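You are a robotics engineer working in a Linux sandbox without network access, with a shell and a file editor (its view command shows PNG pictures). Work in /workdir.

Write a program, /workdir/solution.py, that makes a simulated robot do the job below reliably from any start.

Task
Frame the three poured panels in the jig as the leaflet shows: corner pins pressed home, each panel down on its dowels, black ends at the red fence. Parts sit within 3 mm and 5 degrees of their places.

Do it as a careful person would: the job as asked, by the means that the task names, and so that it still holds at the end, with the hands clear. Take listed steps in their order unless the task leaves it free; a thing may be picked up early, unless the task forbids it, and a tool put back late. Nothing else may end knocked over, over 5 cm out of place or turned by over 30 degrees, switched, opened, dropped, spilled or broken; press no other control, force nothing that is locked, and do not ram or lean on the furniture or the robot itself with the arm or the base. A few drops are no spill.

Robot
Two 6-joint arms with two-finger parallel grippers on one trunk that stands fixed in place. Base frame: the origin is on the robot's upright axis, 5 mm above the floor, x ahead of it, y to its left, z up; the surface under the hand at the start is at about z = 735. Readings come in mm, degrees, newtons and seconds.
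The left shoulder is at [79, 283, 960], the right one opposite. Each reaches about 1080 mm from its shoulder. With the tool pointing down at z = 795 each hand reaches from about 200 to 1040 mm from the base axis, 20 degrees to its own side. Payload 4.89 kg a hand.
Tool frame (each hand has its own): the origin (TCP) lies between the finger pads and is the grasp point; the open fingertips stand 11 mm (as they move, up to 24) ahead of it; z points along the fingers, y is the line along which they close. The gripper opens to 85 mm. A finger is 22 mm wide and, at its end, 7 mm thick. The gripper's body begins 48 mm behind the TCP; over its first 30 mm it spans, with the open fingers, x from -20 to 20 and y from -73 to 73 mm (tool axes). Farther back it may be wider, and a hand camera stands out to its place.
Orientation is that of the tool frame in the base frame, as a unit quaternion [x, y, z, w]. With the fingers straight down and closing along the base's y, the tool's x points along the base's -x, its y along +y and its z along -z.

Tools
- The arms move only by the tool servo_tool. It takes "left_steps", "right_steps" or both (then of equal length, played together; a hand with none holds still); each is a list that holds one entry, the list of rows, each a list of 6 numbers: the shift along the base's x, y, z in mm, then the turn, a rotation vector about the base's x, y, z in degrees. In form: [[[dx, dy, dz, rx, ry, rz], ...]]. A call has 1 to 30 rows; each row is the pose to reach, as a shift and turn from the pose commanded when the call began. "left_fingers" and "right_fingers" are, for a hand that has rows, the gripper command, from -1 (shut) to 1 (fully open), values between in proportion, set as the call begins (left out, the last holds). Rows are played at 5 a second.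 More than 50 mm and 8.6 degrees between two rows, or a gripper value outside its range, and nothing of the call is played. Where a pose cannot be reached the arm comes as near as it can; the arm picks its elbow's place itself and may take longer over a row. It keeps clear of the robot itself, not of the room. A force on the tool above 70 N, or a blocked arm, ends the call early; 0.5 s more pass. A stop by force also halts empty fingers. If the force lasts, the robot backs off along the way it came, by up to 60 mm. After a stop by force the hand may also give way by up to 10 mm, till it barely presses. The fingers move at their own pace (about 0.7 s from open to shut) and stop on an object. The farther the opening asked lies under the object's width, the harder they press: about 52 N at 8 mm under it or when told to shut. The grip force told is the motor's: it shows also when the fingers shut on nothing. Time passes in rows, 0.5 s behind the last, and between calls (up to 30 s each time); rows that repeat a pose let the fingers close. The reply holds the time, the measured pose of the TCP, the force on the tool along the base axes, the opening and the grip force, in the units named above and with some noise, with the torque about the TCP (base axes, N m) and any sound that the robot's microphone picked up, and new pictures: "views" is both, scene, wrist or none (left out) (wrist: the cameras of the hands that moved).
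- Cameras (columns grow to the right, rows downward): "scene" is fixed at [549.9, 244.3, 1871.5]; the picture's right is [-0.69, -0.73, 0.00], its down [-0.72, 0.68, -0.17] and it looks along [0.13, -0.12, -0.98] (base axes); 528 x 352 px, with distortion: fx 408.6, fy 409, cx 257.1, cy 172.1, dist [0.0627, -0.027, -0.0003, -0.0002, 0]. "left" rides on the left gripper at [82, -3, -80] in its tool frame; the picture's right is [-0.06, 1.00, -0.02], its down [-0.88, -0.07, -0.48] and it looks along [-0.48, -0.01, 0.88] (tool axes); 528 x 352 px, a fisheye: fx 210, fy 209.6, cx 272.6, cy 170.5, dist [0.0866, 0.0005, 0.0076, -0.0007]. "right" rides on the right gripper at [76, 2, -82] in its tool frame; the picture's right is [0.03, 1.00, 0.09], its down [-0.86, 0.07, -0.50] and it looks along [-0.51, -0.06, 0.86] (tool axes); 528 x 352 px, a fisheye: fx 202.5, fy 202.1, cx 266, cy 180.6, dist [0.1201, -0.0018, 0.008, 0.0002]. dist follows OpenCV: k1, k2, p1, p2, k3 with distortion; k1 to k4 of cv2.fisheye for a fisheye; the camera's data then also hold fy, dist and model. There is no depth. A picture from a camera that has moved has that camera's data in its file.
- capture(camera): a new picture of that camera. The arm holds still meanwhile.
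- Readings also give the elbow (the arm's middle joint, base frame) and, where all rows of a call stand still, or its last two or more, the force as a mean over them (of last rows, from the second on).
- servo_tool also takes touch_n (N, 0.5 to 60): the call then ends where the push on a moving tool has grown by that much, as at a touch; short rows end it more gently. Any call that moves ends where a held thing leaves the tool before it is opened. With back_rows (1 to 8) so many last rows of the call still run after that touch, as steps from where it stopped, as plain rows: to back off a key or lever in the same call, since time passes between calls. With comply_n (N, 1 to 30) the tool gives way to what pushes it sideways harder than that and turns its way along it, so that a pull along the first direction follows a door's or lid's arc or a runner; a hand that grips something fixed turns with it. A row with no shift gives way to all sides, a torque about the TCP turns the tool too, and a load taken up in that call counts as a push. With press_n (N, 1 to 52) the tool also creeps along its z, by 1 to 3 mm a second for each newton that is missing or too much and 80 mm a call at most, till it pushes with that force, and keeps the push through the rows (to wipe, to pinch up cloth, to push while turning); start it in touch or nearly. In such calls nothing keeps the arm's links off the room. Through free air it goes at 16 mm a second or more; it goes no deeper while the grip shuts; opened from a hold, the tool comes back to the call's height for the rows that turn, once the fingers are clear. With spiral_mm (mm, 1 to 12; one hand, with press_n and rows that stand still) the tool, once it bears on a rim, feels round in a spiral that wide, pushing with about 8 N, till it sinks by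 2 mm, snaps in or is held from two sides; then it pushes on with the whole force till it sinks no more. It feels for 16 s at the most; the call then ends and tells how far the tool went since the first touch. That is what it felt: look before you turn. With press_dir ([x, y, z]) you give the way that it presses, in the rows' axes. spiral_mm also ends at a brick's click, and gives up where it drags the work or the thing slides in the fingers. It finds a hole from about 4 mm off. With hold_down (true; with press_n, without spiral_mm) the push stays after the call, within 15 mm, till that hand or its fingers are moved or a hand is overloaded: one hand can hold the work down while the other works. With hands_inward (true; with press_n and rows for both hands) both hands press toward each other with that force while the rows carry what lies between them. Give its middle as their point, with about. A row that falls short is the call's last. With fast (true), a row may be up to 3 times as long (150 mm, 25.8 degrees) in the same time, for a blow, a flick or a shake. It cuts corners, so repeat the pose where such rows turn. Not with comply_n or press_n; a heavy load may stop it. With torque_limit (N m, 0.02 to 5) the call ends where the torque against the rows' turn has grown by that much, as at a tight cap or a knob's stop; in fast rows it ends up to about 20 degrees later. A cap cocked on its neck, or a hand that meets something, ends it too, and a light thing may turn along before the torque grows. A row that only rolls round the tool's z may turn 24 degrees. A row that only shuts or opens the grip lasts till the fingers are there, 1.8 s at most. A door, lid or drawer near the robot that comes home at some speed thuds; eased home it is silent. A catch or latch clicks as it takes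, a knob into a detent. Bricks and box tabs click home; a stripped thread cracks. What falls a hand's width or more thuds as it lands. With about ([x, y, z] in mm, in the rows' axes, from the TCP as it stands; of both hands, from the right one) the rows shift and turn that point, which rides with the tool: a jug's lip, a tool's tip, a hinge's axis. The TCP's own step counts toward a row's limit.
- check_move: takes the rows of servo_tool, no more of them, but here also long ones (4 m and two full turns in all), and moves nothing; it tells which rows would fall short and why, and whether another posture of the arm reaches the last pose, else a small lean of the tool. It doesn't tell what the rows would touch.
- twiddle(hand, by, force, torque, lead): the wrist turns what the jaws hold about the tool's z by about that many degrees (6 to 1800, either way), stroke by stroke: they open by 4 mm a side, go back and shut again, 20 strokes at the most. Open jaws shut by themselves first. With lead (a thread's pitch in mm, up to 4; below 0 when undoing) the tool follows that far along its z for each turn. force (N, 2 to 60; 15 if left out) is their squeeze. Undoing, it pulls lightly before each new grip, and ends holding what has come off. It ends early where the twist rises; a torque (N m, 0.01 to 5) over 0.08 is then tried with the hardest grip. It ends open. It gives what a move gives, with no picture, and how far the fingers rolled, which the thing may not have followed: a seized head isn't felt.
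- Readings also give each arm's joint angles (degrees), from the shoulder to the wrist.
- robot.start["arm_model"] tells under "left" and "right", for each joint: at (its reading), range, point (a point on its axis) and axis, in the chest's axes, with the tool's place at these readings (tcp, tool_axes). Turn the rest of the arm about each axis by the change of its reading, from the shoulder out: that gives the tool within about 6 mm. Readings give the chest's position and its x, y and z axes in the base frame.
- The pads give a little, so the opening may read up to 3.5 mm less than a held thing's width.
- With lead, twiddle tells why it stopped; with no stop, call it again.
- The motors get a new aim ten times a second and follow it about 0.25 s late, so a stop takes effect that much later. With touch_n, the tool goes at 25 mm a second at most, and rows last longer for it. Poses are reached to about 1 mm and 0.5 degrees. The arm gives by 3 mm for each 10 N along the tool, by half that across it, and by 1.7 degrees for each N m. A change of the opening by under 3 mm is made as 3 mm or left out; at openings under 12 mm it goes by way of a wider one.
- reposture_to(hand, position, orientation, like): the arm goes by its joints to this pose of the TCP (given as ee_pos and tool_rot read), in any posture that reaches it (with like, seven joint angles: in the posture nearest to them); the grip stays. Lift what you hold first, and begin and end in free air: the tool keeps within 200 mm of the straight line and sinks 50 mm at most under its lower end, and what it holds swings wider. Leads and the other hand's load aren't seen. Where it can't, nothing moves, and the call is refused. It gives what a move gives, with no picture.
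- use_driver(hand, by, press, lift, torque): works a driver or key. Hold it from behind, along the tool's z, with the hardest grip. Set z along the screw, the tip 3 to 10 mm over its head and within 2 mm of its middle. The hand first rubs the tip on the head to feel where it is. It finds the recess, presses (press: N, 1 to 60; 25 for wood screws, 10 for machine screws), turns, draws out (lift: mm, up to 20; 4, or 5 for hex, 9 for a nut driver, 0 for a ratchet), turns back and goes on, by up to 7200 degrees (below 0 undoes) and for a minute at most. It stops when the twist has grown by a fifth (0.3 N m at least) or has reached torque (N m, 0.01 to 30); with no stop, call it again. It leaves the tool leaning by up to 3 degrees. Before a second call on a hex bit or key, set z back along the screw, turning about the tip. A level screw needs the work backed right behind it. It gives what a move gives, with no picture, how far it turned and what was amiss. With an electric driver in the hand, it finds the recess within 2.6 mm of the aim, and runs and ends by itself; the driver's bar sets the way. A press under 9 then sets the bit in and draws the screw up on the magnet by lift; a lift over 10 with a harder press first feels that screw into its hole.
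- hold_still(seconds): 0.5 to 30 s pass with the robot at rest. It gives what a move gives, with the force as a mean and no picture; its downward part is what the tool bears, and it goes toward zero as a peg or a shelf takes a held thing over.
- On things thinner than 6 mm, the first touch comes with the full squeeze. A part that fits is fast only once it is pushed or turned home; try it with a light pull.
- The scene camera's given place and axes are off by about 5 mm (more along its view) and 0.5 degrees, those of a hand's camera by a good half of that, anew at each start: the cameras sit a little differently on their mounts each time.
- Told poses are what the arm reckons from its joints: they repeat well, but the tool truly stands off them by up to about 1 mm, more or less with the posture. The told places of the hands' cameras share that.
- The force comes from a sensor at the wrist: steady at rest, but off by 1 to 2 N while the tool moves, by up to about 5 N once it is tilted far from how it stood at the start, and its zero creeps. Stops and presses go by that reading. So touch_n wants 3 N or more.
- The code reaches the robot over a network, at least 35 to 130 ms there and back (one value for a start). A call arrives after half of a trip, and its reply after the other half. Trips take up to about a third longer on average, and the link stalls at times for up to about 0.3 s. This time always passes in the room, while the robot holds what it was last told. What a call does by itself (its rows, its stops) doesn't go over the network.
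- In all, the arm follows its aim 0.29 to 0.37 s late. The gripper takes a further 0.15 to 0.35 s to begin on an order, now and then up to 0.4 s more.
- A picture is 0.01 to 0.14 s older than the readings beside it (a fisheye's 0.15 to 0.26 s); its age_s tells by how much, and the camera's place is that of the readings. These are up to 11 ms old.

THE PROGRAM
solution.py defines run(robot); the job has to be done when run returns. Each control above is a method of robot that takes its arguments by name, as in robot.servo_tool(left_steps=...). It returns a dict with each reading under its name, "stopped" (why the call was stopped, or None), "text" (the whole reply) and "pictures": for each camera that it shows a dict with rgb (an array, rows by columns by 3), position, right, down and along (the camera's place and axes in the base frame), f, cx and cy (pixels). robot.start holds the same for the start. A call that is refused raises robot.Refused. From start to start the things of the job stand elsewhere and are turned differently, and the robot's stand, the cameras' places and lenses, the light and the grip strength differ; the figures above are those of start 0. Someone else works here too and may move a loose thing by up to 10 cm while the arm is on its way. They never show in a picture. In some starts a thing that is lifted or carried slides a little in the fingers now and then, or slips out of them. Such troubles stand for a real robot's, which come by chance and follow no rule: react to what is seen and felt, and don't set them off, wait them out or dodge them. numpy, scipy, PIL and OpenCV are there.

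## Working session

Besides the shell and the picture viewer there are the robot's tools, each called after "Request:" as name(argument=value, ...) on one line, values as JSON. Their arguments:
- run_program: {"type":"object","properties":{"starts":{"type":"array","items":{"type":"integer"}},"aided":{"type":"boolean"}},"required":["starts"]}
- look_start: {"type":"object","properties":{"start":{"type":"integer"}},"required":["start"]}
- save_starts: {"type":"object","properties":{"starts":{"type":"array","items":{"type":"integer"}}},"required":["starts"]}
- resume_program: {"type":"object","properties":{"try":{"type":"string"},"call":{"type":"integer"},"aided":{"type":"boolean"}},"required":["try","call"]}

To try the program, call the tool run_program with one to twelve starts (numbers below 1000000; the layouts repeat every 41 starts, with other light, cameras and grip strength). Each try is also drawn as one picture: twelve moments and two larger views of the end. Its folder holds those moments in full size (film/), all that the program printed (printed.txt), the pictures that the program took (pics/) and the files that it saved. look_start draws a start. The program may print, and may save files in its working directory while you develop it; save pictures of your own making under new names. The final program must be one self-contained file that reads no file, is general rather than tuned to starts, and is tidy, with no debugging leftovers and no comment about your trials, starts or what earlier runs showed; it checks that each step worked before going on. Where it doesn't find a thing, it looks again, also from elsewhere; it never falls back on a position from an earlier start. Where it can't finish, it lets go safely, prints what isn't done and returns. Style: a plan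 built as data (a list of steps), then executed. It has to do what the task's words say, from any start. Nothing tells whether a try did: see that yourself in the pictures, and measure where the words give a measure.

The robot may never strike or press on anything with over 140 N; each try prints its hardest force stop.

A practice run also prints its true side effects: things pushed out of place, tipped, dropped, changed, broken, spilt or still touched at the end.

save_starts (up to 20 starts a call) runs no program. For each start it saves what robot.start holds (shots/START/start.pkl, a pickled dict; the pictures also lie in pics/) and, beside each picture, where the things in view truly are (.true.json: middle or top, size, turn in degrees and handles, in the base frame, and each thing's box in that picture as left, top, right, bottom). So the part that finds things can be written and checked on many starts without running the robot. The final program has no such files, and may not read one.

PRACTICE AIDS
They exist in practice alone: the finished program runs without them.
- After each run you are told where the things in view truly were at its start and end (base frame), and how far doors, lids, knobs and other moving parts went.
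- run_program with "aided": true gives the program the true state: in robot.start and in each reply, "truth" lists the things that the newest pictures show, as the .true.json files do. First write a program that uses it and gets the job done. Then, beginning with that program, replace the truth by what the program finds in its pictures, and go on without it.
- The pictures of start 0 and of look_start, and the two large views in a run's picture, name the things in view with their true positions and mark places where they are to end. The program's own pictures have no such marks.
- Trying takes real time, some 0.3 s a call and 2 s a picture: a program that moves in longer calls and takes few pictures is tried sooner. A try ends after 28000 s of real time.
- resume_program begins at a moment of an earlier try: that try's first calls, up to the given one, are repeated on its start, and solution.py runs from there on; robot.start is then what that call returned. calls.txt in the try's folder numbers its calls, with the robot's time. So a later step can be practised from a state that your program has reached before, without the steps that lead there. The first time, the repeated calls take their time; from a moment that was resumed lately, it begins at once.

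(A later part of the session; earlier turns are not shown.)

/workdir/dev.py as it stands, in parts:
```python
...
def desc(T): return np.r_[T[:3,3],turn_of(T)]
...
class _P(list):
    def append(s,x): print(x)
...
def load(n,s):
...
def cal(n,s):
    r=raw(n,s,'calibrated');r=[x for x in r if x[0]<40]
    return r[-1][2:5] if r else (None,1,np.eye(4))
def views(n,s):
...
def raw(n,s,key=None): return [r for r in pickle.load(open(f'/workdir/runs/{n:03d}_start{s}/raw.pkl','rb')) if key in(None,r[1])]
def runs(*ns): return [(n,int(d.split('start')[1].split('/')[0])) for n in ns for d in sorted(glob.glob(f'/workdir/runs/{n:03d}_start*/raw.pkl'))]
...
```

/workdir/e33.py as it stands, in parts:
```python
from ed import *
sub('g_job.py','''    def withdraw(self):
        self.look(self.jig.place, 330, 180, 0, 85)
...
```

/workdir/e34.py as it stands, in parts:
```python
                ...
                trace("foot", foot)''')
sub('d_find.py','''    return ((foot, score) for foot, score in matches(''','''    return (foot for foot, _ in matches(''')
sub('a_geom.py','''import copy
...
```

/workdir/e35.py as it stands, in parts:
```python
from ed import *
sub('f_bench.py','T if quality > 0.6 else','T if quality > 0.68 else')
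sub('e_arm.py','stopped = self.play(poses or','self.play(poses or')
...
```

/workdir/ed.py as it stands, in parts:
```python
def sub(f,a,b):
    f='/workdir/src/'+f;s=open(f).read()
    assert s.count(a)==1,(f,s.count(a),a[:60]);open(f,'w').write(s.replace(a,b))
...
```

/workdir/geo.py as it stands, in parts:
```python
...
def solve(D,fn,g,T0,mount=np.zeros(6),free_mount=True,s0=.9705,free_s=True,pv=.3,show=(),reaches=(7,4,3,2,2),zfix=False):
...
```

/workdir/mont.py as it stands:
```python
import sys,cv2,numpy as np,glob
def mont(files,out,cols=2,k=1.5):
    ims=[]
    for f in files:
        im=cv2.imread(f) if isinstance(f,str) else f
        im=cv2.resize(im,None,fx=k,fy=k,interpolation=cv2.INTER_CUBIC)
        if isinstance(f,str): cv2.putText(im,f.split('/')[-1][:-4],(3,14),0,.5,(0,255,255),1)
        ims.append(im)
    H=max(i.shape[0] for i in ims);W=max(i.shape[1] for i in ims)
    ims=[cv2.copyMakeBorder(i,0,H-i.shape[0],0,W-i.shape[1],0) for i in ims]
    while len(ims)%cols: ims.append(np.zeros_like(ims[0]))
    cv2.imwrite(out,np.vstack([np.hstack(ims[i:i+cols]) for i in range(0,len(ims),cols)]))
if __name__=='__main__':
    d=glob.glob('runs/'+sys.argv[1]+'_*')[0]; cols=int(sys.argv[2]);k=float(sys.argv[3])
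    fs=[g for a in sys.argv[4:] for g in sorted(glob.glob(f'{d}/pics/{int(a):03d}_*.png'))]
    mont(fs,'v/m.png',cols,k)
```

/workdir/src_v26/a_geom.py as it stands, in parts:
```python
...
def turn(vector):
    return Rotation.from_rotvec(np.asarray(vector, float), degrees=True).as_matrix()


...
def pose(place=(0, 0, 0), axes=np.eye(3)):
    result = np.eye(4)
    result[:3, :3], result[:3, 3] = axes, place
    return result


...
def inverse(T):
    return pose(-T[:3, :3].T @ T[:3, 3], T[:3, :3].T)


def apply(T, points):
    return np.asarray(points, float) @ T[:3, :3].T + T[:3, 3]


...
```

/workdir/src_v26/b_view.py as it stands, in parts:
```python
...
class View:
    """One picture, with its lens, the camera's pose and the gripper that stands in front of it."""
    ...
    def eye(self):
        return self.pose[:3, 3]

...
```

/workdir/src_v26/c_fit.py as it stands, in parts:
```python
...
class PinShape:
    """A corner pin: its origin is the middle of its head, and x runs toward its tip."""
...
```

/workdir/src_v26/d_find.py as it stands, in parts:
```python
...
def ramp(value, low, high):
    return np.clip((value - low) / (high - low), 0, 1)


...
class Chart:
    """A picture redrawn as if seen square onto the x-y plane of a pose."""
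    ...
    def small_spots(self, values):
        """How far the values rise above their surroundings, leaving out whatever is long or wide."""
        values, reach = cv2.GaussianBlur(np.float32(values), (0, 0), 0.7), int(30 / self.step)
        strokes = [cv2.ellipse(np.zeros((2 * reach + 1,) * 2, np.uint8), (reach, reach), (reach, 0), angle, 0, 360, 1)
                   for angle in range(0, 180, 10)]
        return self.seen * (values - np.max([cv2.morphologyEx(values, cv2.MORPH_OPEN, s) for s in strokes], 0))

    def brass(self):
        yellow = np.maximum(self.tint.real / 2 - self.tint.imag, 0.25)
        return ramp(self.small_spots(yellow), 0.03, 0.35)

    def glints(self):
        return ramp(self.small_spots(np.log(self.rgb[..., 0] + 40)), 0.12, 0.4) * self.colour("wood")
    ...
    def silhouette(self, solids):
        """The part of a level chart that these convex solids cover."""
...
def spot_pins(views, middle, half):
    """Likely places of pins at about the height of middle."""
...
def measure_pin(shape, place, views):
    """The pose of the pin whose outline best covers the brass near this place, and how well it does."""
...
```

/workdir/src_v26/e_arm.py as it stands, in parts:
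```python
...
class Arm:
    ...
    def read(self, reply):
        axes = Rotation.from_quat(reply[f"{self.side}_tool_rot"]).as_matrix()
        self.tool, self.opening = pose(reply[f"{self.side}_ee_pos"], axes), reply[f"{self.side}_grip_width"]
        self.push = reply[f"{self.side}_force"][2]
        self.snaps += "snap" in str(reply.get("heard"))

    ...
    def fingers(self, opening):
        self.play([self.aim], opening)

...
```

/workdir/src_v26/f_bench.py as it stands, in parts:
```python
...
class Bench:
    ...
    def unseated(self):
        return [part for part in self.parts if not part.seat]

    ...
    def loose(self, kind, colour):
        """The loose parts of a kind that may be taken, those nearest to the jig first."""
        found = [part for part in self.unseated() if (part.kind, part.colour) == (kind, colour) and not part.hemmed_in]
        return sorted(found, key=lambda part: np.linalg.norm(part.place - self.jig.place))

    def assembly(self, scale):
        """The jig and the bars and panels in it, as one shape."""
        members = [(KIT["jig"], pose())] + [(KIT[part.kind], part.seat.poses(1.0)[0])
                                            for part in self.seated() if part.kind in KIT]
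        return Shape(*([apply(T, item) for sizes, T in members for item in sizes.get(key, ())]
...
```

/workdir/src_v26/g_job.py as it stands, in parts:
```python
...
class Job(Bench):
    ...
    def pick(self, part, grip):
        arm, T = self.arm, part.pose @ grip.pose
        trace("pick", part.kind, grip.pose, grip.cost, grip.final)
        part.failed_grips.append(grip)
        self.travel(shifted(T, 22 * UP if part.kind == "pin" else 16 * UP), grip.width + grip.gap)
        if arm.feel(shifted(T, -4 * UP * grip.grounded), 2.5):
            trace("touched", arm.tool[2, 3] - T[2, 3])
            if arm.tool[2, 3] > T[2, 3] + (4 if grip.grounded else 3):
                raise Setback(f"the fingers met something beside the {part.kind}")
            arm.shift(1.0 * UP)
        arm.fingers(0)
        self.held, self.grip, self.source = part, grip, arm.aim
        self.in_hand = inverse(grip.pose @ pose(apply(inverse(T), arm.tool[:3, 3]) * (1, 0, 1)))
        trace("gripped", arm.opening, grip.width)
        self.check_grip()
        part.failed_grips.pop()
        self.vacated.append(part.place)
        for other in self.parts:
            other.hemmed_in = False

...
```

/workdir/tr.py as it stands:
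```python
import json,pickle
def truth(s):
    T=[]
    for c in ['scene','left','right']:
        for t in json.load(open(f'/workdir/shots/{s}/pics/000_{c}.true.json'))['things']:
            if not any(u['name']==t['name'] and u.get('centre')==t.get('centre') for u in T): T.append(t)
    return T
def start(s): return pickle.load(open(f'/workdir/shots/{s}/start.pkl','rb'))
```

```bash
cd /workdir && cat src/a_geom.py src/c_fit.py
```

```text
"""Frame three poured panels in a jig, as the leaflet beside it shows.

The job is the list PLAN at the end of this file: find and measure the jig, read the panels' order
off the leaflet, lay the four bars, press the four corner pins home and set the panels on their dowels,
black ends toward the red fence. Things are spotted by their colours and then measured by fitting their
edges in the hand camera's pictures. Each seating is checked by touch and by sight or sound. A step that
fails raises Setback and is tried again, from fresh pictures.
"""

import copy
import itertools
from dataclasses import dataclass, field
from functools import cached_property

import cv2
import numpy as np
from scipy import ndimage
from scipy.spatial.transform import Rotation

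UP = np.array([0.0, 0.0, 1.0])


# ---------------------------------------------------------------- poses (4 x 4, mm and degrees)

def unit(v):
    v = np.asarray(v, float)
    return v / np.maximum(np.linalg.norm(v, axis=-1, keepdims=True), 1e-9)


def wrap(angle):
    return (angle + 180.0) % 360.0 - 180.0


def heading(v):
    return np.degrees(np.arctan2(v[1], v[0]))


def level(angle):
    """The level unit vector with this heading."""
    return np.array([np.cos(np.radians(angle)), np.sin(np.radians(angle)), 0.0])


def angle_between(a, b):
    return np.degrees(np.arccos(np.clip(unit(a) @ unit(b), -1, 1)))


def turn(vector):
    return Rotation.from_rotvec(np.asarray(vector, float), degrees=True).as_matrix()


def turn_of(matrix):
    return Rotation.from_matrix(matrix[:3, :3]).as_rotvec(degrees=True)


def pose(place=(0, 0, 0), axes=np.eye(3)):
    result = np.eye(4)
    result[:3, :3], result[:3, 3] = axes, place
    return result


def flat_pose(place, yaw):
    return pose(place, turn(UP * yaw))


def inverse(T):
    return pose(-T[:3, :3].T @ T[:3, 3], T[:3, :3].T)


def apply(T, points):
    return np.asarray(points, float) @ T[:3, :3].T + T[:3, 3]


def shifted(T, by):
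    return pose(T[:3, 3] + by, T[:3, :3])


def swing(a, b):
    """The shortest turn that takes direction a to direction b, as a rotation vector."""
    return unit(np.cross(a, b)) * angle_between(a, b)


def tool_axes(yaw, pitch=0.0):
    """Fingers down, the camera's side toward yaw; a pitch points the fingers toward that side."""
    x = level(yaw)
    return np.column_stack([x, np.cross(-UP, x), -UP]) @ turn([0, pitch, 0])


# ---------------------------------------------------------------- the kit's shapes, fitted to edges

TOP, FOOT, RIM = range(3)


def mirrored(low, high, axes="x"):
    """A box and its mirror images."""
    signs = itertools.product(*[(1, -1) if axis in axes else (1,) for axis in "xyz"])
    return [(np.multiply(low, sign), np.multiply(high, sign)) for sign in signs]


class Shape:
    """A part made of boxes and drilled holes, with points along its level edges."""

    def __init__(self, boxes, holes=(), scale=1.0):
        self.boxes = np.sort(np.array(boxes, float), axis=1) * scale
        self.holes = np.array(holes, float).reshape(-1, 3) * scale
        self.low, self.high = self.boxes[:, 0].min(0), self.boxes[:, 1].max(0)
        rows = [(*(hole + HOLE_RADIUS * scale * level(a)), *level(a), RIM, 0)
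                for hole in self.holes for a in range(0, 360, 30)]
        for (low, high), axis, side in itertools.product(self.boxes, (0, 1), (-1, 1)):
            outward, along = np.eye(3)[axis] * side, np.eye(3)[1 - axis]
            for t in np.linspace(low @ along + 2.5, high @ along - 2.5, max(2, int((high - low) @ along / 4))):
                point = t * along + abs(outward) * (high if side > 0 else low)
                for kind, z, rise in ((TOP, high[2], low[2] - high[2]), (FOOT, low[2], high[2] - low[2])):
                    if self.distance(point + 0.3 * outward + (z + 0.3 * np.sign(rise)) * UP) > 0.1:
                        rows.append((*(point + (z - BEVEL * (kind == TOP)) * UP), *outward, kind, rise))
        rows = np.array(rows)
        self.points, self.outward, self.kind, self.rise = rows[:, :3], rows[:, 3:6], rows[:, 6], rows[:, 7]

    def distance(self, points):
        """Distance of points from the part; below zero inside it."""
        points = np.asarray(points)[..., None, :]
        beyond = np.maximum(self.boxes[:, 0] - points, points - self.boxes[:, 1])
        return (np.linalg.norm(np.maximum(beyond, 0), axis=-1) + np.minimum(beyond.max(-1), 0)).min(-1)

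    def covers(self, x, y):
        return np.any([(x > low[0]) & (x <= high[0]) & (y > low[1]) & (y <= high[1]) for low, high in self.boxes], 0)

    def outline(self, eye, pixel):
        """Edge points in sight of the eye, the ways outward and along, and how brightness changes outward.

        Light comes from above, so sides and holes are darker than tops and than the ground."""
        sight = eye - self.points
        facing = (sight * self.outward).sum(1)
        narrow = abs(self.rise) * facing / (sight ** 2).sum(1) < 4 * pixel
        keep = np.where(facing > 0, ~((self.kind == TOP) & narrow), self.kind != FOOT)
        keep &= ~ray_hits(self.points + 0.3 * self.outward + (0.3 + BEVEL) * UP, eye, self.boxes)
        rising = np.where(self.kind == TOP, -1.0 * (facing > 0), 1.0)
        return self.points[keep], self.outward[keep], np.cross(UP, self.outward[keep]), rising[keep]


# The kit at its nominal size; the actual size is measured on the jig. The jig's origin is the middle
# of its plate's top, with the red fence toward -y. A part's origin is the middle of its underside,
# with x along it; a long bar's ledge lies toward +y, a panel's black end toward -x.
BEVEL, HOLE_RADIUS = 0.5, 2.9
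KIT = {
    "jig": dict(boxes=[((-149, -116, -12.3), (149, 116, 0)), ((-60, -113.8, 0), (60, -102.8, 6)),
                       *mirrored((96, 102.8, 0), (146.7, 113.8, 6), "xy"),
                       *mirrored((136, 62.8, 0), (146.7, 102.8, 6), "xy"),
                       *mirrored((70.3, 38.5, 0), (100.3, 49.6, 5.8), "xy")]),
    "long bar": dict(boxes=[((-112.3, -26, 0), (112.3, -4.2, 18)), ((-111, -4.2, 0), (111, 26.3, 7)),
                            *mirrored((112.3, -26, 0), (135, -4.2, 9))],
                     holes=[(-124, -15, 8.5), (124, -15, 8.5)]),
    "short bar": dict(boxes=[((-79.5, -10.9, 0), (79.5, 10.9, 18)), *mirrored((79.5, -10.9, 9), (102, 10.9, 18))],
                      holes=[(-91, 0, 17.5), (91, 0, 17.5)]),
    "bar on its side": dict(boxes=[((-79.5, -9, 0), (79.5, 9, 21.8)), *mirrored((79.5, 0, 0), (102, 9, 21.8))]),
    "bar on its back": dict(boxes=[((-79.5, -10.9, 0), (79.5, 10.9, 18)), *mirrored((79.5, -10.9, 0), (102, 10.9, 9))],
                            holes=[(-91, 0, 8.5), (91, 0, 8.5)]),
    "panel": dict(boxes=[((-70, -25, 0), (70, 25, 18))]),
    "board": dict(boxes=[((-130, -150, 0), (130, 150, 6)), ((-103, -133, 6), (103, -107, 25))],
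                  holes=[(x, -120, 24.5) for x in (-90, -30, 30, 90)]),
}


class PinShape:
    """A corner pin: its origin is the middle of its head, and x runs toward its tip."""

    def __init__(self, scale):
        self.half_head, self.radius, self.tip, self.shank = np.array([4.2, 6.5, 19.8, 2.7]) * scale
        self.low = np.array([-self.half_head, -self.radius, -self.radius])
        self.high = np.array([self.tip, self.radius, self.radius])
        self.boxes = np.array([[self.low, -self.low],
                               [(0, -self.shank, -self.shank), (self.tip, self.shank, self.shank)]])
        self.solids = np.array([[(x, *(high[1] * level(angle)[:2])) for x in (low[0], high[0])
                                 for angle in range(0, 360, 20)] for low, high in self.boxes])

    def distance(self, points):
        x, r = points[..., 0], np.hypot(points[..., 1], points[..., 2])
        return np.minimum(np.maximum(abs(x) - self.half_head, r - self.radius),
                          np.maximum(np.maximum(x - self.tip, -x), r - self.shank))

    def outline(self, eye, pixel):
        """As Shape.outline: the pin's silhouette against the lighter ground."""
        axis, sight = np.eye(3)[0], unit(eye)
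        side = unit(np.cross(axis, sight))
        rows = [(x * axis + sign * r * side, sign * side, axis) for sign in (-1, 1)
                for r, stretch in ((self.radius, np.linspace(-0.7, 0.7, 6) * self.half_head),
                                   (self.shank, np.linspace(0.4, 0.9, 10) * self.tip)) for x in stretch]
        for x, r, end in ((-self.half_head, self.radius, -1), (self.half_head, self.radius, 1),
                          (self.tip, self.shank - 0.5, 1)):
            for angle in np.arange(0, 2 * np.pi, 1 / r):
                radial = np.array([0, np.cos(angle), np.sin(angle)])
                if (radial @ sight) * end * (eye[0] - x) < 0 and abs(radial @ side) < 0.85:
                    rows.append((x * axis + r * radial, unit(radial + end * axis), np.cross(axis, radial)))
        points, outward, along = (np.array(column) for column in zip(*rows))
        beside = (points + 1.5 * outward)[:, None] + np.arange(-20, 20, 1.5)[:, None] * unit(eye - points)[:, None]
        keep = self.distance(beside).min(1) > 0.3
        return points[keep], outward[keep], along[keep], np.ones(keep.sum())


class Edges:
    """The edges of a posed shape that a picture can show, and the picture's contrast across them."""

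    STEP = 0.25

    def __init__(self, view, camera, shape, T, reach, blockers):
        eye = camera[:3, 3]
        points, outward, along, rising = shape.outline(apply(np.linalg.inv(T), eye), 1 / view.focal[0])
        keep = sample(view.clear, view.project(apply(T, points), camera)) > 0.9
        for other in blockers:
            into = inverse(other.pose)
            beside = apply(into @ T, points + 1.5 * outward + BEVEL * UP * np.where(rising > 0, 4, -1)[:, None])
            keep &= ~ray_hits(beside, apply(into, eye), other.shape.boxes)
        self.points, rising = points[keep], rising[keep, None]

        def seen(shift):
            return view.project(apply(T, self.points + shift), camera)

        self.at = seen(0.0)
        along = unit(seen(0.1 * along[keep]) - self.at)
        self.across = along[:, ::-1] * (1, -1)
        self.across *= np.sign(((seen(0.1 * outward[keep]) - self.at) * self.across).sum(1))[:, None]
        self.offsets = np.arange(-reach, reach + 0.01, self.STEP)
        across, along = self.across[:, None], along[:, None]
        line = self.at[:, None] + self.offsets[:, None] * across
        image = view.light[..., 2:].copy() if isinstance(shape, PinShape) else view.light   # brass is dark in blue
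        outer, inner = (sum(sample(image, line + side * across + k * along) for k in (-1, 0, 1)) / 3
                        for side in (0.7, -0.7))
        step = outer - inner
        contrast = np.where(rising == 0, np.sqrt((step ** 2).mean(-1)), rising * step.mean(-1))
        self.contrast = contrast / (2 * outer.mean((1, 2))[:, None] + 14)

    def peaks(self):
        """Where the contrast peaks, in pixels across each edge, and how far to trust that."""
        top = self.contrast.max(1, keepdims=True)
        best = self.offsets[self.contrast.argmax(1)]
        share = np.maximum(self.contrast - 0.8 * top, 0) * (abs(self.offsets - best[:, None]) < 1.5)
        offset = (share * self.offsets).sum(1) / (share.sum(1) + 1e-9)
        return offset, np.clip((top[:, 0] - 0.03) / 0.07, 0, 1) * (abs(best) < self.offsets[-1])


@dataclass
class Fit:
    x: np.ndarray           # the parameters found
    support: float          # share of the edges in sight that the pictures confirm
    ends: float             # the same for the edges that fix the first parameter: the place along a part

    @property
    def score(self):
        return 0.6 * self.support + 0.4 * self.ends


def fit_edges(shape, views, placing, spread, search=0.0, blockers=()):
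    """Fit parameters so that the shape's edges lie on those in the pictures.

    placing(x, view) gives the camera's and the shape's pose; spread is how far each parameter is
    expected to be off. The first three are scanned over search mm before all are refined."""
    spread = np.asarray(spread, float)
    x = np.zeros(len(spread))

    def linearise(reach):
        edges, slopes = [], []
        for view in views:
            camera, T = placing(x, view)
            found = Edges(view, camera, shape, T, reach, blockers)
            moved = [placing(x + 0.01 * axis, view) for axis in np.eye(len(x))]
            slopes.append(np.stack([((view.project(apply(T, found.points), camera) - found.at)
                                     * found.across).sum(1) / 0.01 for camera, T in moved], 1))
            edges.append(found)
        return edges, np.concatenate(slopes)

    def peaks(edges):
        return (np.concatenate(column) for column in zip(*(found.peaks() for found in edges)))

    if np.any(search):
        reach = np.ceil(2.5 * np.max(search))
        edges, slope = linearise(reach)
        if len(slope):
            contrast = np.tanh(np.maximum(np.concatenate([found.contrast for found in edges]), 0) / 0.15)
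            trials = np.array(list(itertools.product(np.linspace(-1, 1, 15), repeat=3))) * search
            trials[:, 2] = np.degrees(trials[:, 2] / shape.high[0])
            index = np.rint((trials @ slope[:, :3].T + reach) / Edges.STEP).astype(int)
            gain = contrast[np.arange(len(slope)), index.clip(0, contrast.shape[1] - 1)].sum(1)
            x[:3] = trials[np.argmax(gain - 0.3 * ((trials / spread[:3]) ** 2).sum(1))]
    for reach in (4, 3, 2, 2):
        edges, slope = linearise(reach)
        offset, trust = peaks(edges)
        step = np.zeros(len(x))
        for _ in range(6):
            weight = trust / (1 + ((offset - slope @ step) / (reach / 4)) ** 2)
            step = np.linalg.solve(slope.T @ (weight[:, None] * slope) + np.diag(spread ** -2),
                                   slope.T @ (weight * offset) - x / spread ** 2)
        x = x + step
    confirmed = trust * (abs(offset - slope @ step) < 0.8)
    telling = abs(slope[:, 0]) > abs(slope[:, 1])
    return Fit(x, confirmed.sum() / max(len(confirmed), 30), confirmed[telling].sum() / max(telling.sum(), 5))


def nudged(T, x):
    """A pose moved in its own axes by x, y, yaw, z, roll and pitch."""
    return T @ pose((x[0], x[1], x[3]), turn((x[4], x[5], x[2])))


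def fit_pose(shape, T, views, spread, search=0.0, blockers=()):
    fit = fit_edges(shape, views, lambda x, view: (view.pose, nudged(T, x)), spread, search, blockers)
    return nudged(T, fit.x), fit


def fit_jig_and_mount(shape, T, scale, views, search, blockers, doubt):
    """The jig's pose, the kit's size and the error of the camera's mount, from pictures of the jig.

    doubt is how far the size (percent) and, twice that, the height (mm) are expected to be off."""
    def unpack(x):
        return nudged(T, [*x[:4], 0, 0]), scale + x[4] / 100, pose(x[5:8], turn(x[8:]))

    def placing(x, view):
        jig, size, mount_error = unpack(x)
        return view.told @ mount_error, jig @ np.diag([size, size, size, 1])

    fit = fit_edges(shape, views, placing, [10, 10, 5, 2 * doubt, doubt, 3, 3, 3, 0.5, 0.5, 0.5], search, blockers)
    return unpack(fit.x)
```

```bash
cd /workdir && cat > t40.py <<'E'
exec(open('/workdir/dev.py').read())
import json
st,log=load(27,4125)
T0=pose(st['left_ee_pos'],Rotation.from_quat(st['left_tool_rot']).as_matrix())
J,sc,ME=cal(27,4125)
def cam(p): return pose(p['position'],Rotation.from_matrix(np.column_stack([p['right'],p['down'],p['along']])).as_matrix())
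C=inverse(T0)@cam(st['pictures']['left'])
def V(k,op=40):
    f=f'/workdir/runs/026_start4125/pics/{k:03d}_left';p=json.load(open(f+'.json'));p['rgb']=cv2.imread(f+'.png')[...,::-1].copy()
    return View(p,cam(p)@inverse(C),op,ME)
sh=PinShape(sc)
def target(a,b):
    A=np.zeros((3,3));B=np.zeros(3)
    for v in (a,b):
        e=apply(v.tool,(80,0,-80));d=v.tool[:3,:3]@turn([0,-7,0])[:,2];M=np.eye(3)-np.outer(d,d);A+=M;B+=M@e
    return np.linalg.solve(A,B)
print(sc,desc(J))
for ks in [(301,304),(307,310),(314,317),(323,326),(339,342),(370,373),(382,385),(398,401),(404,407),(420,423),(426,429),(442,445),(448,451)]:
    vs=[V(k) for k in ks]
    try: t=target(*vs)
    except Exception: print(ks,'parallel');continue
    if abs(t[2]-760)>40: print(ks,'survey');continue
    p=next(spot_pins(vs,t,14),(pose(t),))[0]
    T,q=measure_pin(sh,p[:3,3],vs)
    print(ks,apply(inverse(J),t)/sc,apply(inverse(J),T[:3,3])/sc,T[:3,0],round(q,2))
E
python t40.py
```

```text
0.9986704577693744 [ 720.07   65.68  748.09    0.05   -0.09 -143.93]
(301, 304) survey
(307, 310) [   0.22 -113.24   25.01] [   1.62 -113.05    8.49] [ 0.92  0.33 -0.21] 0.32
(314, 317) survey
(323, 326) [-32.77   6.93   6.46] [-34.02  10.31   2.7 ] [0. 0. 1.] 0.83
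(339, 342) [3.91 6.53 7.35] [5.44 6.07 5.1 ] [ 0.13 -0.99  0.  ] 0.78
(370, 373) [ -43.26 -112.9    26.33] [ -36.62 -106.77    6.8 ] [-0.88 -0.41 -0.24] 0.35
(382, 385) [  45.92 -114.52   26.53] [  43.67 -110.95   11.5 ] [ 0.9   0.42 -0.1 ] 0.45
(398, 401) survey
(404, 407) [  50.2  -114.93   26.25] [  37.73 -110.37   11.97] [-0.74 -0.62 -0.28] 0.52
(420, 423) survey
(426, 429) [  50.44 -114.3    26.72] [  36.96 -111.14   10.94] [-0.71 -0.71  0.03] 0.5
(442, 445) survey
(448, 451) [  50.2  -113.53   26.65] [  49.26 -109.22   12.37] [ 0.79  0.61 -0.1 ] 0.45
```

View /tmp/m1.png

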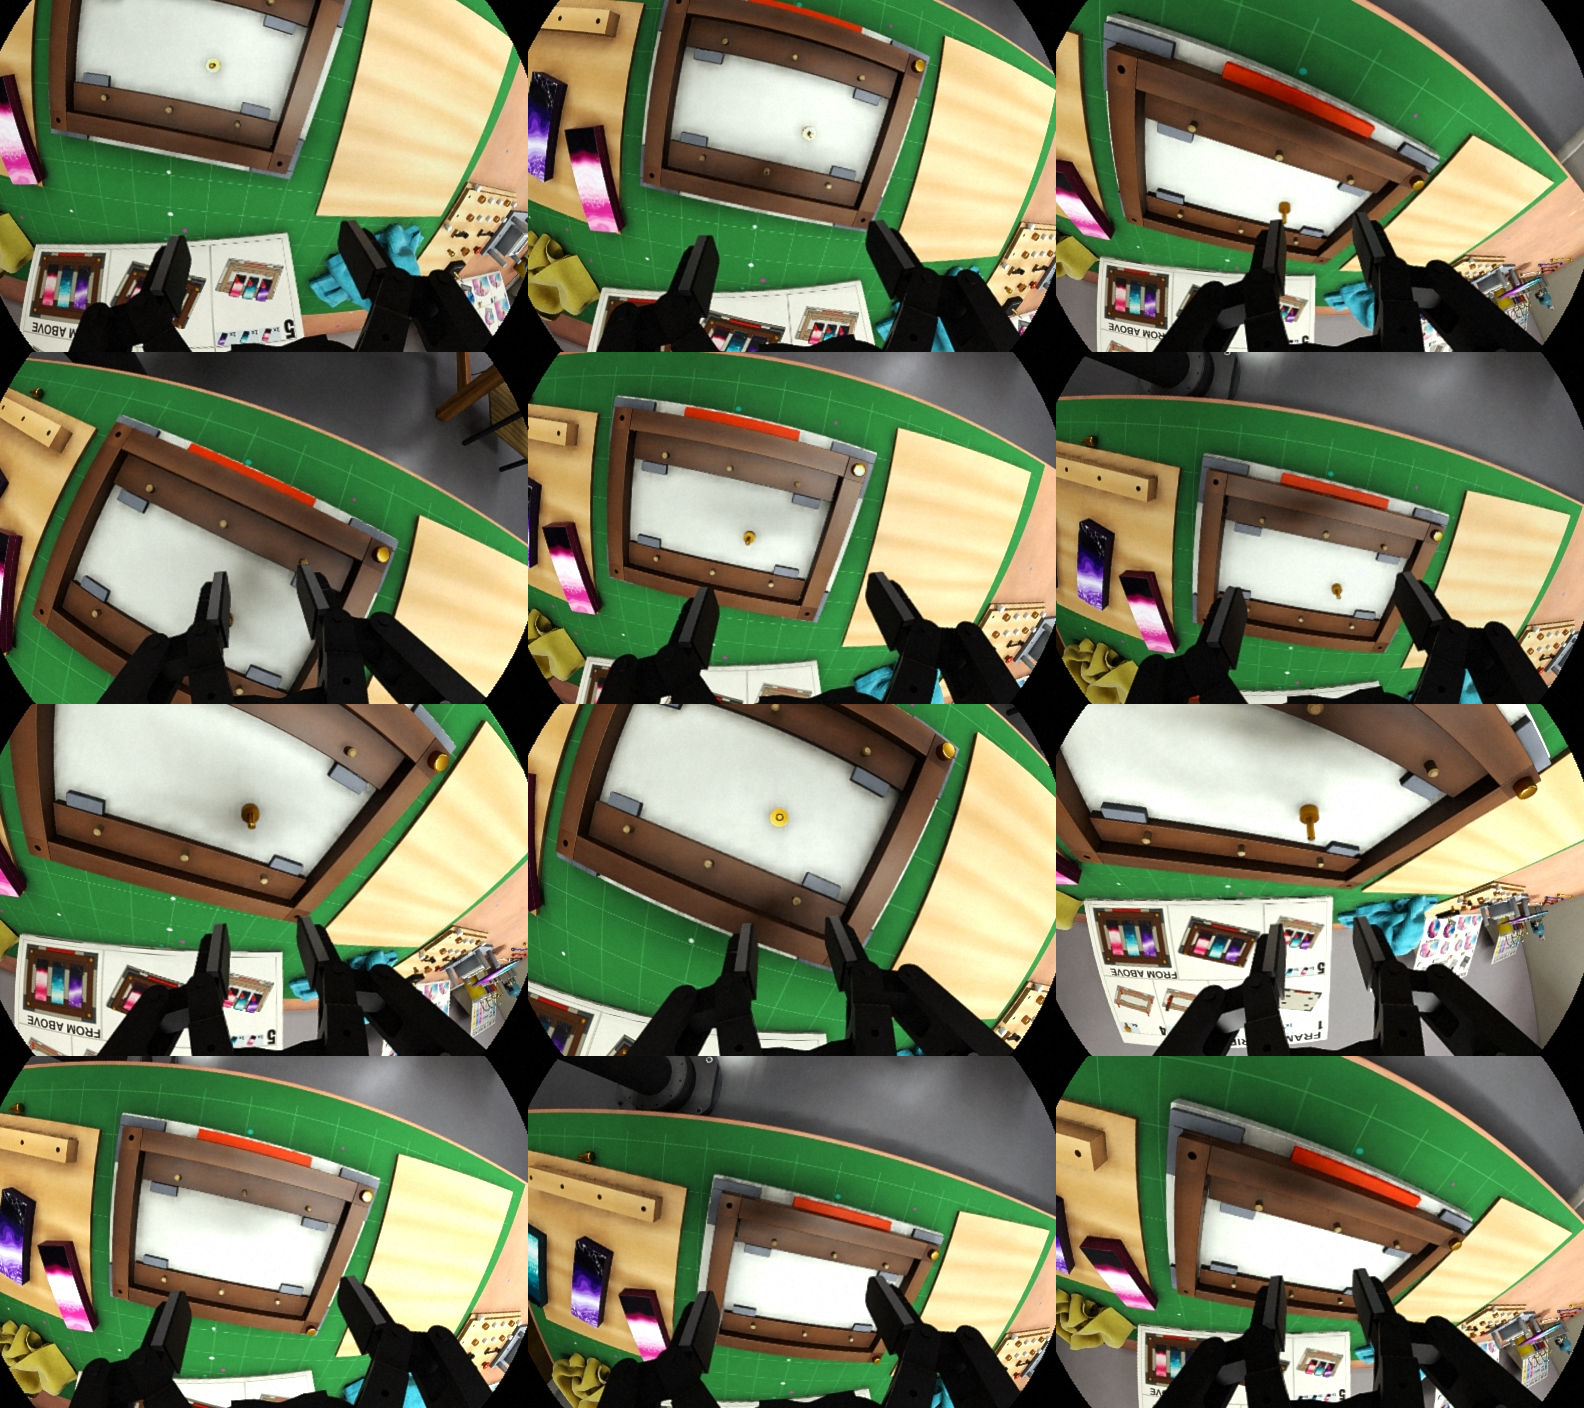

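```bash
cd /workdir && cat > t41.py <<'E'
exec(open('/workdir/dev.py').read())
from multiprocessing import Pool
TRACE=[]
def one(a):
    n,s=a;out=[]
    try: V=views(n,s);R=raw(n,s,'examined');_,sc,_=cal(n,s)
    except Exception as e: return []
    ks=sorted(V)
    for r in R:
        if r[2]!='pin': continue
        vs=[V[k] for k in ks if k<=r[0]][-2:]
        if not vs[-1].truth: continue
        T,q=r[4],r[5]
        ts=[t for v in vs for t in (v.truth or []) if 'corner' in t['name']]
        d=min([np.linalg.norm((t['centre']-T[:3,3])[:2]) for t in ts],default=99)
        reds=[]
        for v in vs:
            c=Chart(v,pose(T[:3,3]),20,0.8);m=c.silhouette(apply(T,PinShape(sc).solids[:1]))&c.seen
            if m.any(): reds.append(np.percentile(c.tint.real[m],[50,90]))
        out.append((n,s,r[0],d,q,*np.max(reds or [[0,0]],0)))
    return out
with Pool(4) as p: A=np.array(sum(p.map(one,runs(*range(16,26))),[]))
np.save('/tmp/pins.npy',A)
t=A[A[:,3]<10];f=A[A[:,3]>=10]
print(len(t),len(f));print('true q',np.sort(t[:,4])[:25]);print('false q',np.sort(f[:,4])[::-1][:25])
print('true red50',np.sort(t[:,5])[::-1][:20]);print('true red90',np.sort(t[:,6])[::-1][:20])
print(f[f[:,4]>0.4]);print(t[t[:,4]<0.6])
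E
nproc; time python t41.py 2>&1 | tail -40
cat >> t40.py <<'E'
for k in (404,407,426,429):
    c=Chart(V(k),J@pose((0,-108,6)),4,0.8);print(np.percentile(c.tint.real,[5,50]),np.percentile(c.tint.imag,[5,50,95]),c.rgb.mean((0,1)))
E
python t40.py | tail -4
```

```text
2
Still running in the background as job /tmp/bash_jobs.1000/20101bb32daf (pid 8713).
```

```bash
cat /tmp/bash_jobs.1000/20101bb32daf/stdout; ps aux | grep t41 | head; free -m
```

```text
2
agent     8754  0.0  0.0   4320  2632 ?        S    15:37   0:00 grep t41
               total        used        free      shared  buff/cache   available
Mem:            3983         577        3459          13         141        3405
Swap:              0           0           0
```

```bash
kill -- -$(cat /tmp/bash_jobs.1000/20101bb32daf/pid); cd /workdir && sed -i 's/^with Pool(4) as p: A=np.array(sum(p.map(one,runs(\*range(16,26))),\[\]))/A=np.array(sum(map(one,runs(*range(16,26))),[]))/' t41.py && time timeout 550 python t41.py 2>&1 | tail -40
grep -q "for k in (404" t40.py || cat >> t40.py <<'E'
for k in (404,407,426,429):
    c=Chart(V(k),J@pose((0,-108,6)),4,0.8);print(np.percentile(c.tint.real,[5,50]),np.percentile(c.tint.imag,[5,50,95]),c.rgb.mean((0,1)))
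E
python t40.py | tail -4
```

```text
382 20
true q [0.51 0.51 0.52 0.53 0.53 0.54 0.54 0.54 0.55 0.56 0.56 0.56 0.57 0.57 0.57 0.58 0.58 0.58 0.59 0.6  0.6  0.6  0.6  0.61 0.63]
false q [0.58 0.43 0.43 0.4  0.37 0.35 0.3  0.12 0.11 0.1  0.1  0.09 0.09 0.09 0.09 0.08 0.08 0.08 0.07 0.03]
true red50 [0.62 0.61 0.61 0.59 0.58 0.58 0.56 0.56 0.55 0.55 0.55 0.55 0.55 0.54 0.54 0.53 0.53 0.52 0.52 0.52]
true red90 [0.91 0.83 0.8  0.8  0.79 0.79 0.77 0.77 0.76 0.76 0.76 0.76 0.75 0.74 0.74 0.74 0.74 0.74 0.73 0.73]
[[  19.    720.    317.    377.15    0.58    0.09    0.2 ]
 [  19.    720.    347.    372.13    0.43    0.11    0.17]
 [  22.   1006.   1028.    338.13    0.4     0.07    0.08]
 [  22.   1006.   1300.    341.43    0.43    0.08    0.09]]
[[  19.    591.    291.      8.05    0.59    0.38    0.47]
 [  19.    889.    202.      7.72    0.54    0.18    0.29]
 [  19.    889.    244.      8.6     0.58    0.18    0.28]
 [  22.   1004.    551.      0.94    0.57    0.32    0.43]
 [  22.   1004.    687.      1.14    0.57    0.43    0.58]
 [  22.   1006.    198.      9.26    0.56    0.13    0.23]
 [  22.   1006.    251.      8.92    0.54    0.14    0.22]
 [  22.   1006.    316.      8.06    0.57    0.14    0.23]
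 [  22.   1006.    370.      8.52    0.56    0.14    0.24]
 [  22.   1006.    481.      8.6     0.53    0.12    0.23]
 [  23.   1006.     36.      8.41    0.52    0.13    0.23]
 [  23.   1006.     84.      7.09    0.6     0.2     0.3 ]
 [  23.   1006.    113.      6.75    0.58    0.05    0.22]
 [  23.   1006.    181.      8.86    0.56    0.13    0.21]
 [  23.   1006.    227.      8.29    0.54    0.13    0.22]
 [  25.   1006.    216.      7.54    0.55    0.15    0.21]
 [  25.   1006.    341.      8.95    0.6     0.08    0.21]
 [  25.   1006.    386.      9.4     0.58    0.09    0.21]
 [  25.   2019.    207.      8.12    0.53    0.19    0.32]
 [  25.   2019.    253.      8.33    0.51    0.19    0.33]
 [  25.   2019.    299.      6.64    0.51    0.19    0.32]]
[1.2  1.24] [-1.04 -1.01 -0.82] [211.3   56.97  17.62]
[0.69 1.41] [-2.   -1.44 -0.53] [170.28  42.76   8.53]
[1.18 1.22] [-0.99 -0.96 -0.79] [231.15  64.43  21.55]
[0.66 1.4 ] [-1.78 -1.44 -0.55] [167.39  42.47   9.21]
real	1m42.039s
user	1m30.092s
sys	0m11.241s
```

```bash
cd /workdir && python - <<'E'
from ed import *
sub('d_find.py','''    def brass(self):
        yellow = np.maximum(self.tint.real / 2 - self.tint.imag, 0.25)
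        return ramp(self.small_spots(yellow), 0.03, 0.35)
''','''    def brass(self):
        """Small yellow spots, short of the fence's glaring red."""
        yellow = np.maximum(self.tint.real / 2 - self.tint.imag, 0.25)
        return ramp(self.small_spots(yellow), 0.03, 0.35) * ramp(self.tint.real, 1.15, 0.9)
''')
sub('f_bench.py','''        """The loose parts of a kind that may be taken, those nearest to the jig first."""
        found = [part for part in self.unseated() if (part.kind, part.colour) == (kind, colour) and not part.hemmed_in]
        return sorted(found, key=lambda part: np.linalg.norm(part.place - self.jig.place))
''','''        """The loose parts of a kind that may be taken, those nearest to the jig first.
        A supposed pin that the fingers keep missing falls back behind the others."""
        def rank(part):
            return np.linalg.norm(part.place - self.jig.place) * (1 + (kind == "pin") * len(part.failed_grips) ** 2)

        found = [part for part in self.unseated() if (part.kind, part.colour) == (kind, colour) and not part.hemmed_in]
        return sorted(found, key=rank)
''')
sub('g_job.py','''            arm.fingers(0)
            if arm.opening < 3:
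                self.parts.remove(self.held)
                self.lost_at = arm.tool[:3, 3]
            elif np.linalg.norm(arm.tool[:3, 3] - self.source[:3, 3]) > 5:
''','''            arm.fingers(0)
            has_left = np.linalg.norm(arm.tool[:3, 3] - self.source[:3, 3]) > 5
            if arm.opening < 3 and (has_left or self.held.kind != "pin"):
                self.parts.remove(self.held)
                self.lost_at = arm.tool[:3, 3]
            elif has_left:
''')
E
python t40.py | head -14; sh build.sh; cat src/e_arm.py
```

```text
0.9986704577693744 [ 720.07   65.68  748.09    0.05   -0.09 -143.93]
(301, 304) survey
(307, 310) [   0.22 -113.24   25.01] [  -0.58 -105.87    6.98] [ 0.  0. -1.] 0.02
(314, 317) survey
(323, 326) [-32.77   6.93   6.46] [-34.02  10.31   2.7 ] [0. 0. 1.] 0.83
(339, 342) [3.91 6.53 7.35] [5.44 6.07 5.1 ] [ 0.13 -0.99  0.  ] 0.78
(370, 373) [ -43.26 -112.9    26.33] [ -35.89 -102.81    5.29] [ 0.  0. -1.] 0.01
(382, 385) [  45.92 -114.52   26.53] [  53.29 -111.24    7.  ] [ 0.  0. -1.] 0.03
(398, 401) survey
(404, 407) [  50.2  -114.93   26.25] [  51.02 -108.74    8.22] [ 0.  0. -1.] 0.02
(420, 423) survey
(426, 429) [  50.44 -114.3    26.72] [  53.62 -111.68    7.94] [ 0.  0. -1.] 0.04
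(442, 445) survey
(448, 451) [  50.2  -113.53   26.65] [  54.14 -108.99    6.37] [ 0.  0. -1.] 0.03


# ---------------------------------------------------------------- the arms

class Setback(Exception):
    """Something did not go as meant."""


UPPER_ARM, FOREARM, SIDE_OFFSET, WRIST, HAND = 425.0, 392.0, 134.0, 100.0, 242.0
GIVE = 0.47             # mm for each newton of a press
JOINT_RANGES = np.array([(-120, 120), (-70, 105), (16, 158), (20, 235), (22, 158), (-169, 169)])


def hand_balls(opening):
    """Balls (x, y, z, radius in the tool frame) that cover the fingers, the gripper, its camera and the wrist."""
    tip, half = tip_length(opening), opening / 2
    balls = [(0, 0, -68, 22), (0, 0, -112, 40), (0, 0, -170, 48), (0, 0, -242, 65), (80, 0, -84, 25)]
    for side in (-1, 1):
        balls += [(x, side * (half + 3.5), tip - z, 3.5) for x in (-8, -3, 3, 8) for z in (3.5, 9, 16, 24, 32)]
        balls += [(x, side * (half + 6 + z / 3), tip - z, 4) for x in (-3, 3) for z in (7, 13, 20, 28)]
        balls += [(0, side * (half + 18), tip - 54, 16), (0, side * 52, -66, 22)]
    return np.array(balls, float)


class Arm:
    """One arm: its readings, what it can reach, and moves to poses given in the base frame."""

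    def __init__(self, robot, side):
        self.robot, self.side, self.sign = robot, side, 1 if side == "left" else -1
        self.base = np.add(robot.start["chest position"], robot.start["arm_model"][side]["point"][0])
        self.mount_error, self.is_calibrated = np.eye(4), False
        self.ready = pose((420, self.sign * 420, 1100), tool_axes(-self.sign * 160))
        self.parked = [pose((250, self.sign * 690, 1100), tool_axes(-self.sign * 120)),
                       pose((40, self.sign * 775, 1040), tool_axes(-self.sign * 90))]
        self.snaps = 0
        self.read(robot.start)
        self.aim = self.tool

    def read(self, reply):
        axes = Rotation.from_quat(reply[f"{self.side}_tool_rot"]).as_matrix()
        self.tool, self.opening = pose(reply[f"{self.side}_ee_pos"], axes), reply[f"{self.side}_grip_width"]
        self.push = reply[f"{self.side}_force"][2]
        self.snaps += "snap" in str(reply.get("heard"))

    def view(self, reply=None):
        reply = reply or self.robot.capture(camera=self.side)
        return View(reply["pictures"][self.side], self.tool, self.opening, self.mount_error)

    def posture(self, T):
        """The joint angles for a tool pose, and the place of the forearm's end."""
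        x, z = T[:3, 0], T[:3, 2]
        wrist = T[:3, 3] - HAND * z - self.base
        swivel = heading(wrist) + self.sign * np.degrees(np.arcsin(min(SIDE_OFFSET / np.hypot(*wrist[:2]), 1)))
        ahead, aside = level(swivel), level(swivel + 90)
        link = unit(np.cross(z, aside))
        end = wrist - WRIST * link
        span = (end @ ahead) ** 2 + end[2] ** 2
        elbow = np.arccos(np.clip((span - UPPER_ARM ** 2 - FOREARM ** 2) / (2 * UPPER_ARM * FOREARM), -1, 1))
        shoulder = (np.arctan2(end @ ahead, end[2])
                    - np.arctan2(FOREARM * np.sin(elbow), UPPER_ARM + FOREARM * np.cos(elbow)))
        angles = np.degrees([shoulder, elbow, shoulder + elbow + np.arctan2(link[2], link @ ahead),
                             np.pi / 2 + self.sign * np.arcsin(z @ aside),
                             self.sign * np.arctan2(x @ np.cross(z, link), -x @ link)])
        return np.array([-self.sign * swivel, *angles]), self.base + end

    def reaches(self, T):
        angles, _ = self.posture(T)
        wrist = T[:3, 3] - HAND * T[:3, 2]
        return ((angles > JOINT_RANGES[:, 0]).all() and (angles < JOINT_RANGES[:, 1]).all()
                and np.hypot(*(wrist - self.base)[:2]) > 265 and wrist[0] > 150 and np.hypot(*wrist[:2]) > 260)

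    def line(self, start, goal, step=45.0, bulge=(0, 0, 0), steady=False):
        """Poses from start to goal, rolling the way round that the wrist's range allows.

        On a steady line the tool's lean turns along with the roll, so that a load stays level."""
        leans = [swing(-UP, T[:3, 2]) for T in (start, goal)]
        yaws = [heading(turn(-lean) @ T[:3, 0]) for lean, T in zip(leans, (start, goal))]
        change = self.posture(goal)[0] - self.posture(start)[0]
        roll = self.sign * (change[5] - change[0])
        roll += wrap(yaws[1] - yaws[0] - roll)
        way, bulge, veer = goal[:3, 3] - start[:3, 3], np.asarray(bulge, float), roll * steady * UP
        tilt = turn(-veer) @ leans[1] - leans[0]
        count = int(np.ceil(max((np.linalg.norm(way) + np.pi * np.linalg.norm(bulge)) / step,
                                (abs(roll) + np.linalg.norm(tilt)) / 8, 1)))
        return [pose(start[:3, 3] + t * way + np.sin(np.pi * t) * bulge,
                     turn(turn(t * veer) @ (leans[0] + t * tilt)) @ tool_axes(yaws[0] + t * roll))
                for t in np.arange(1, count + 1) / count]

    def steps(self, poses):
        rows = [np.r_[T[:3, 3] - self.aim[:3, 3], turn_of(T @ inverse(self.aim))].tolist() for T in poses]
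        return {f"{self.side}_steps": [rows]}

    def meets_robot(self, poses):
        """Whether the other arm or the trunk is in the way of these poses."""
        some = [poses[i] for i in np.linspace(0, len(poses) - 1, 15).round().astype(int)]
        return "would meet" in self.robot.check_move(**self.steps(some))["text"]

    def play(self, poses, opening=None, **options):
        """Play the poses as rows; returns why the arm stopped early, if it did."""
        if opening is not None:
            options[f"{self.side}_fingers"] = float(np.clip(opening / 42.5 - 1, -1, 1))
        for first in range(0, len(poses), 30):
            batch = poses[first:first + 30]
            reply = self.robot.servo_tool(**self.steps(batch), **options)
            self.read(reply)
            self.aim = batch[-1]
            if reply["stopped"] or np.linalg.norm(self.tool[:3, 3] - self.aim[:3, 3]) > 9:
                self.aim = self.tool
                return reply["stopped"] or "the arm fell short"
        return None

    def follow(self, poses, opening=None):
        """Move through free air, and let the pose reached correct the idea of what was commanded."""
        stopped = self.play(poses, opening)
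        if stopped:
            raise Setback(stopped)
        error = inverse(self.aim) @ self.tool
        share = 0.35 if np.linalg.norm(error[:3, 3]) < 1.3 else 1.0
        self.aim = self.aim @ pose(share * error[:3, 3], turn(share * turn_of(error)))

    def move(self, goal, step=45.0, opening=None):
        self.follow(self.line(self.aim, goal, step), opening)

    def shift(self, by, step=20.0):
        self.move(shifted(self.aim, by), step)

    def fingers(self, opening):
        self.play([self.aim], opening)

    def feel(self, goal, step=2.0, force=3.5):
        """Move straight toward the goal until something is touched; tells whether it was."""
        start, way = self.aim, unit(goal[:3, 3] - self.aim[:3, 3])
        stopped = self.play(self.line(start, goal, step), touch_n=force)
        if stopped and "force on the tool" not in stopped:
            raise Setback(stopped)
        if stopped:
            self.aim = shifted(start, way * (way @ (self.tool[:3, 3] - start[:3, 3])))
        return bool(stopped)

    def press(self, force, poses=(), **options):
        """Press straight down, through these poses. The arm gives, so its aim then lies deeper than the tool."""
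        self.play(poses or [self.aim] * 4, press_n=force, press_dir=[0, 0, -1], **options)
        self.aim = shifted(self.tool, -UP * GIVE * max(self.push, 0))
        trace("press", force, options, self.tool[:3, 3], self.push, f"snaps {self.snaps}")

    def ease(self, by=0.0):
        """Take the push off, and rise by so much."""
        self.move(shifted(self.tool, UP * by), 10)
```

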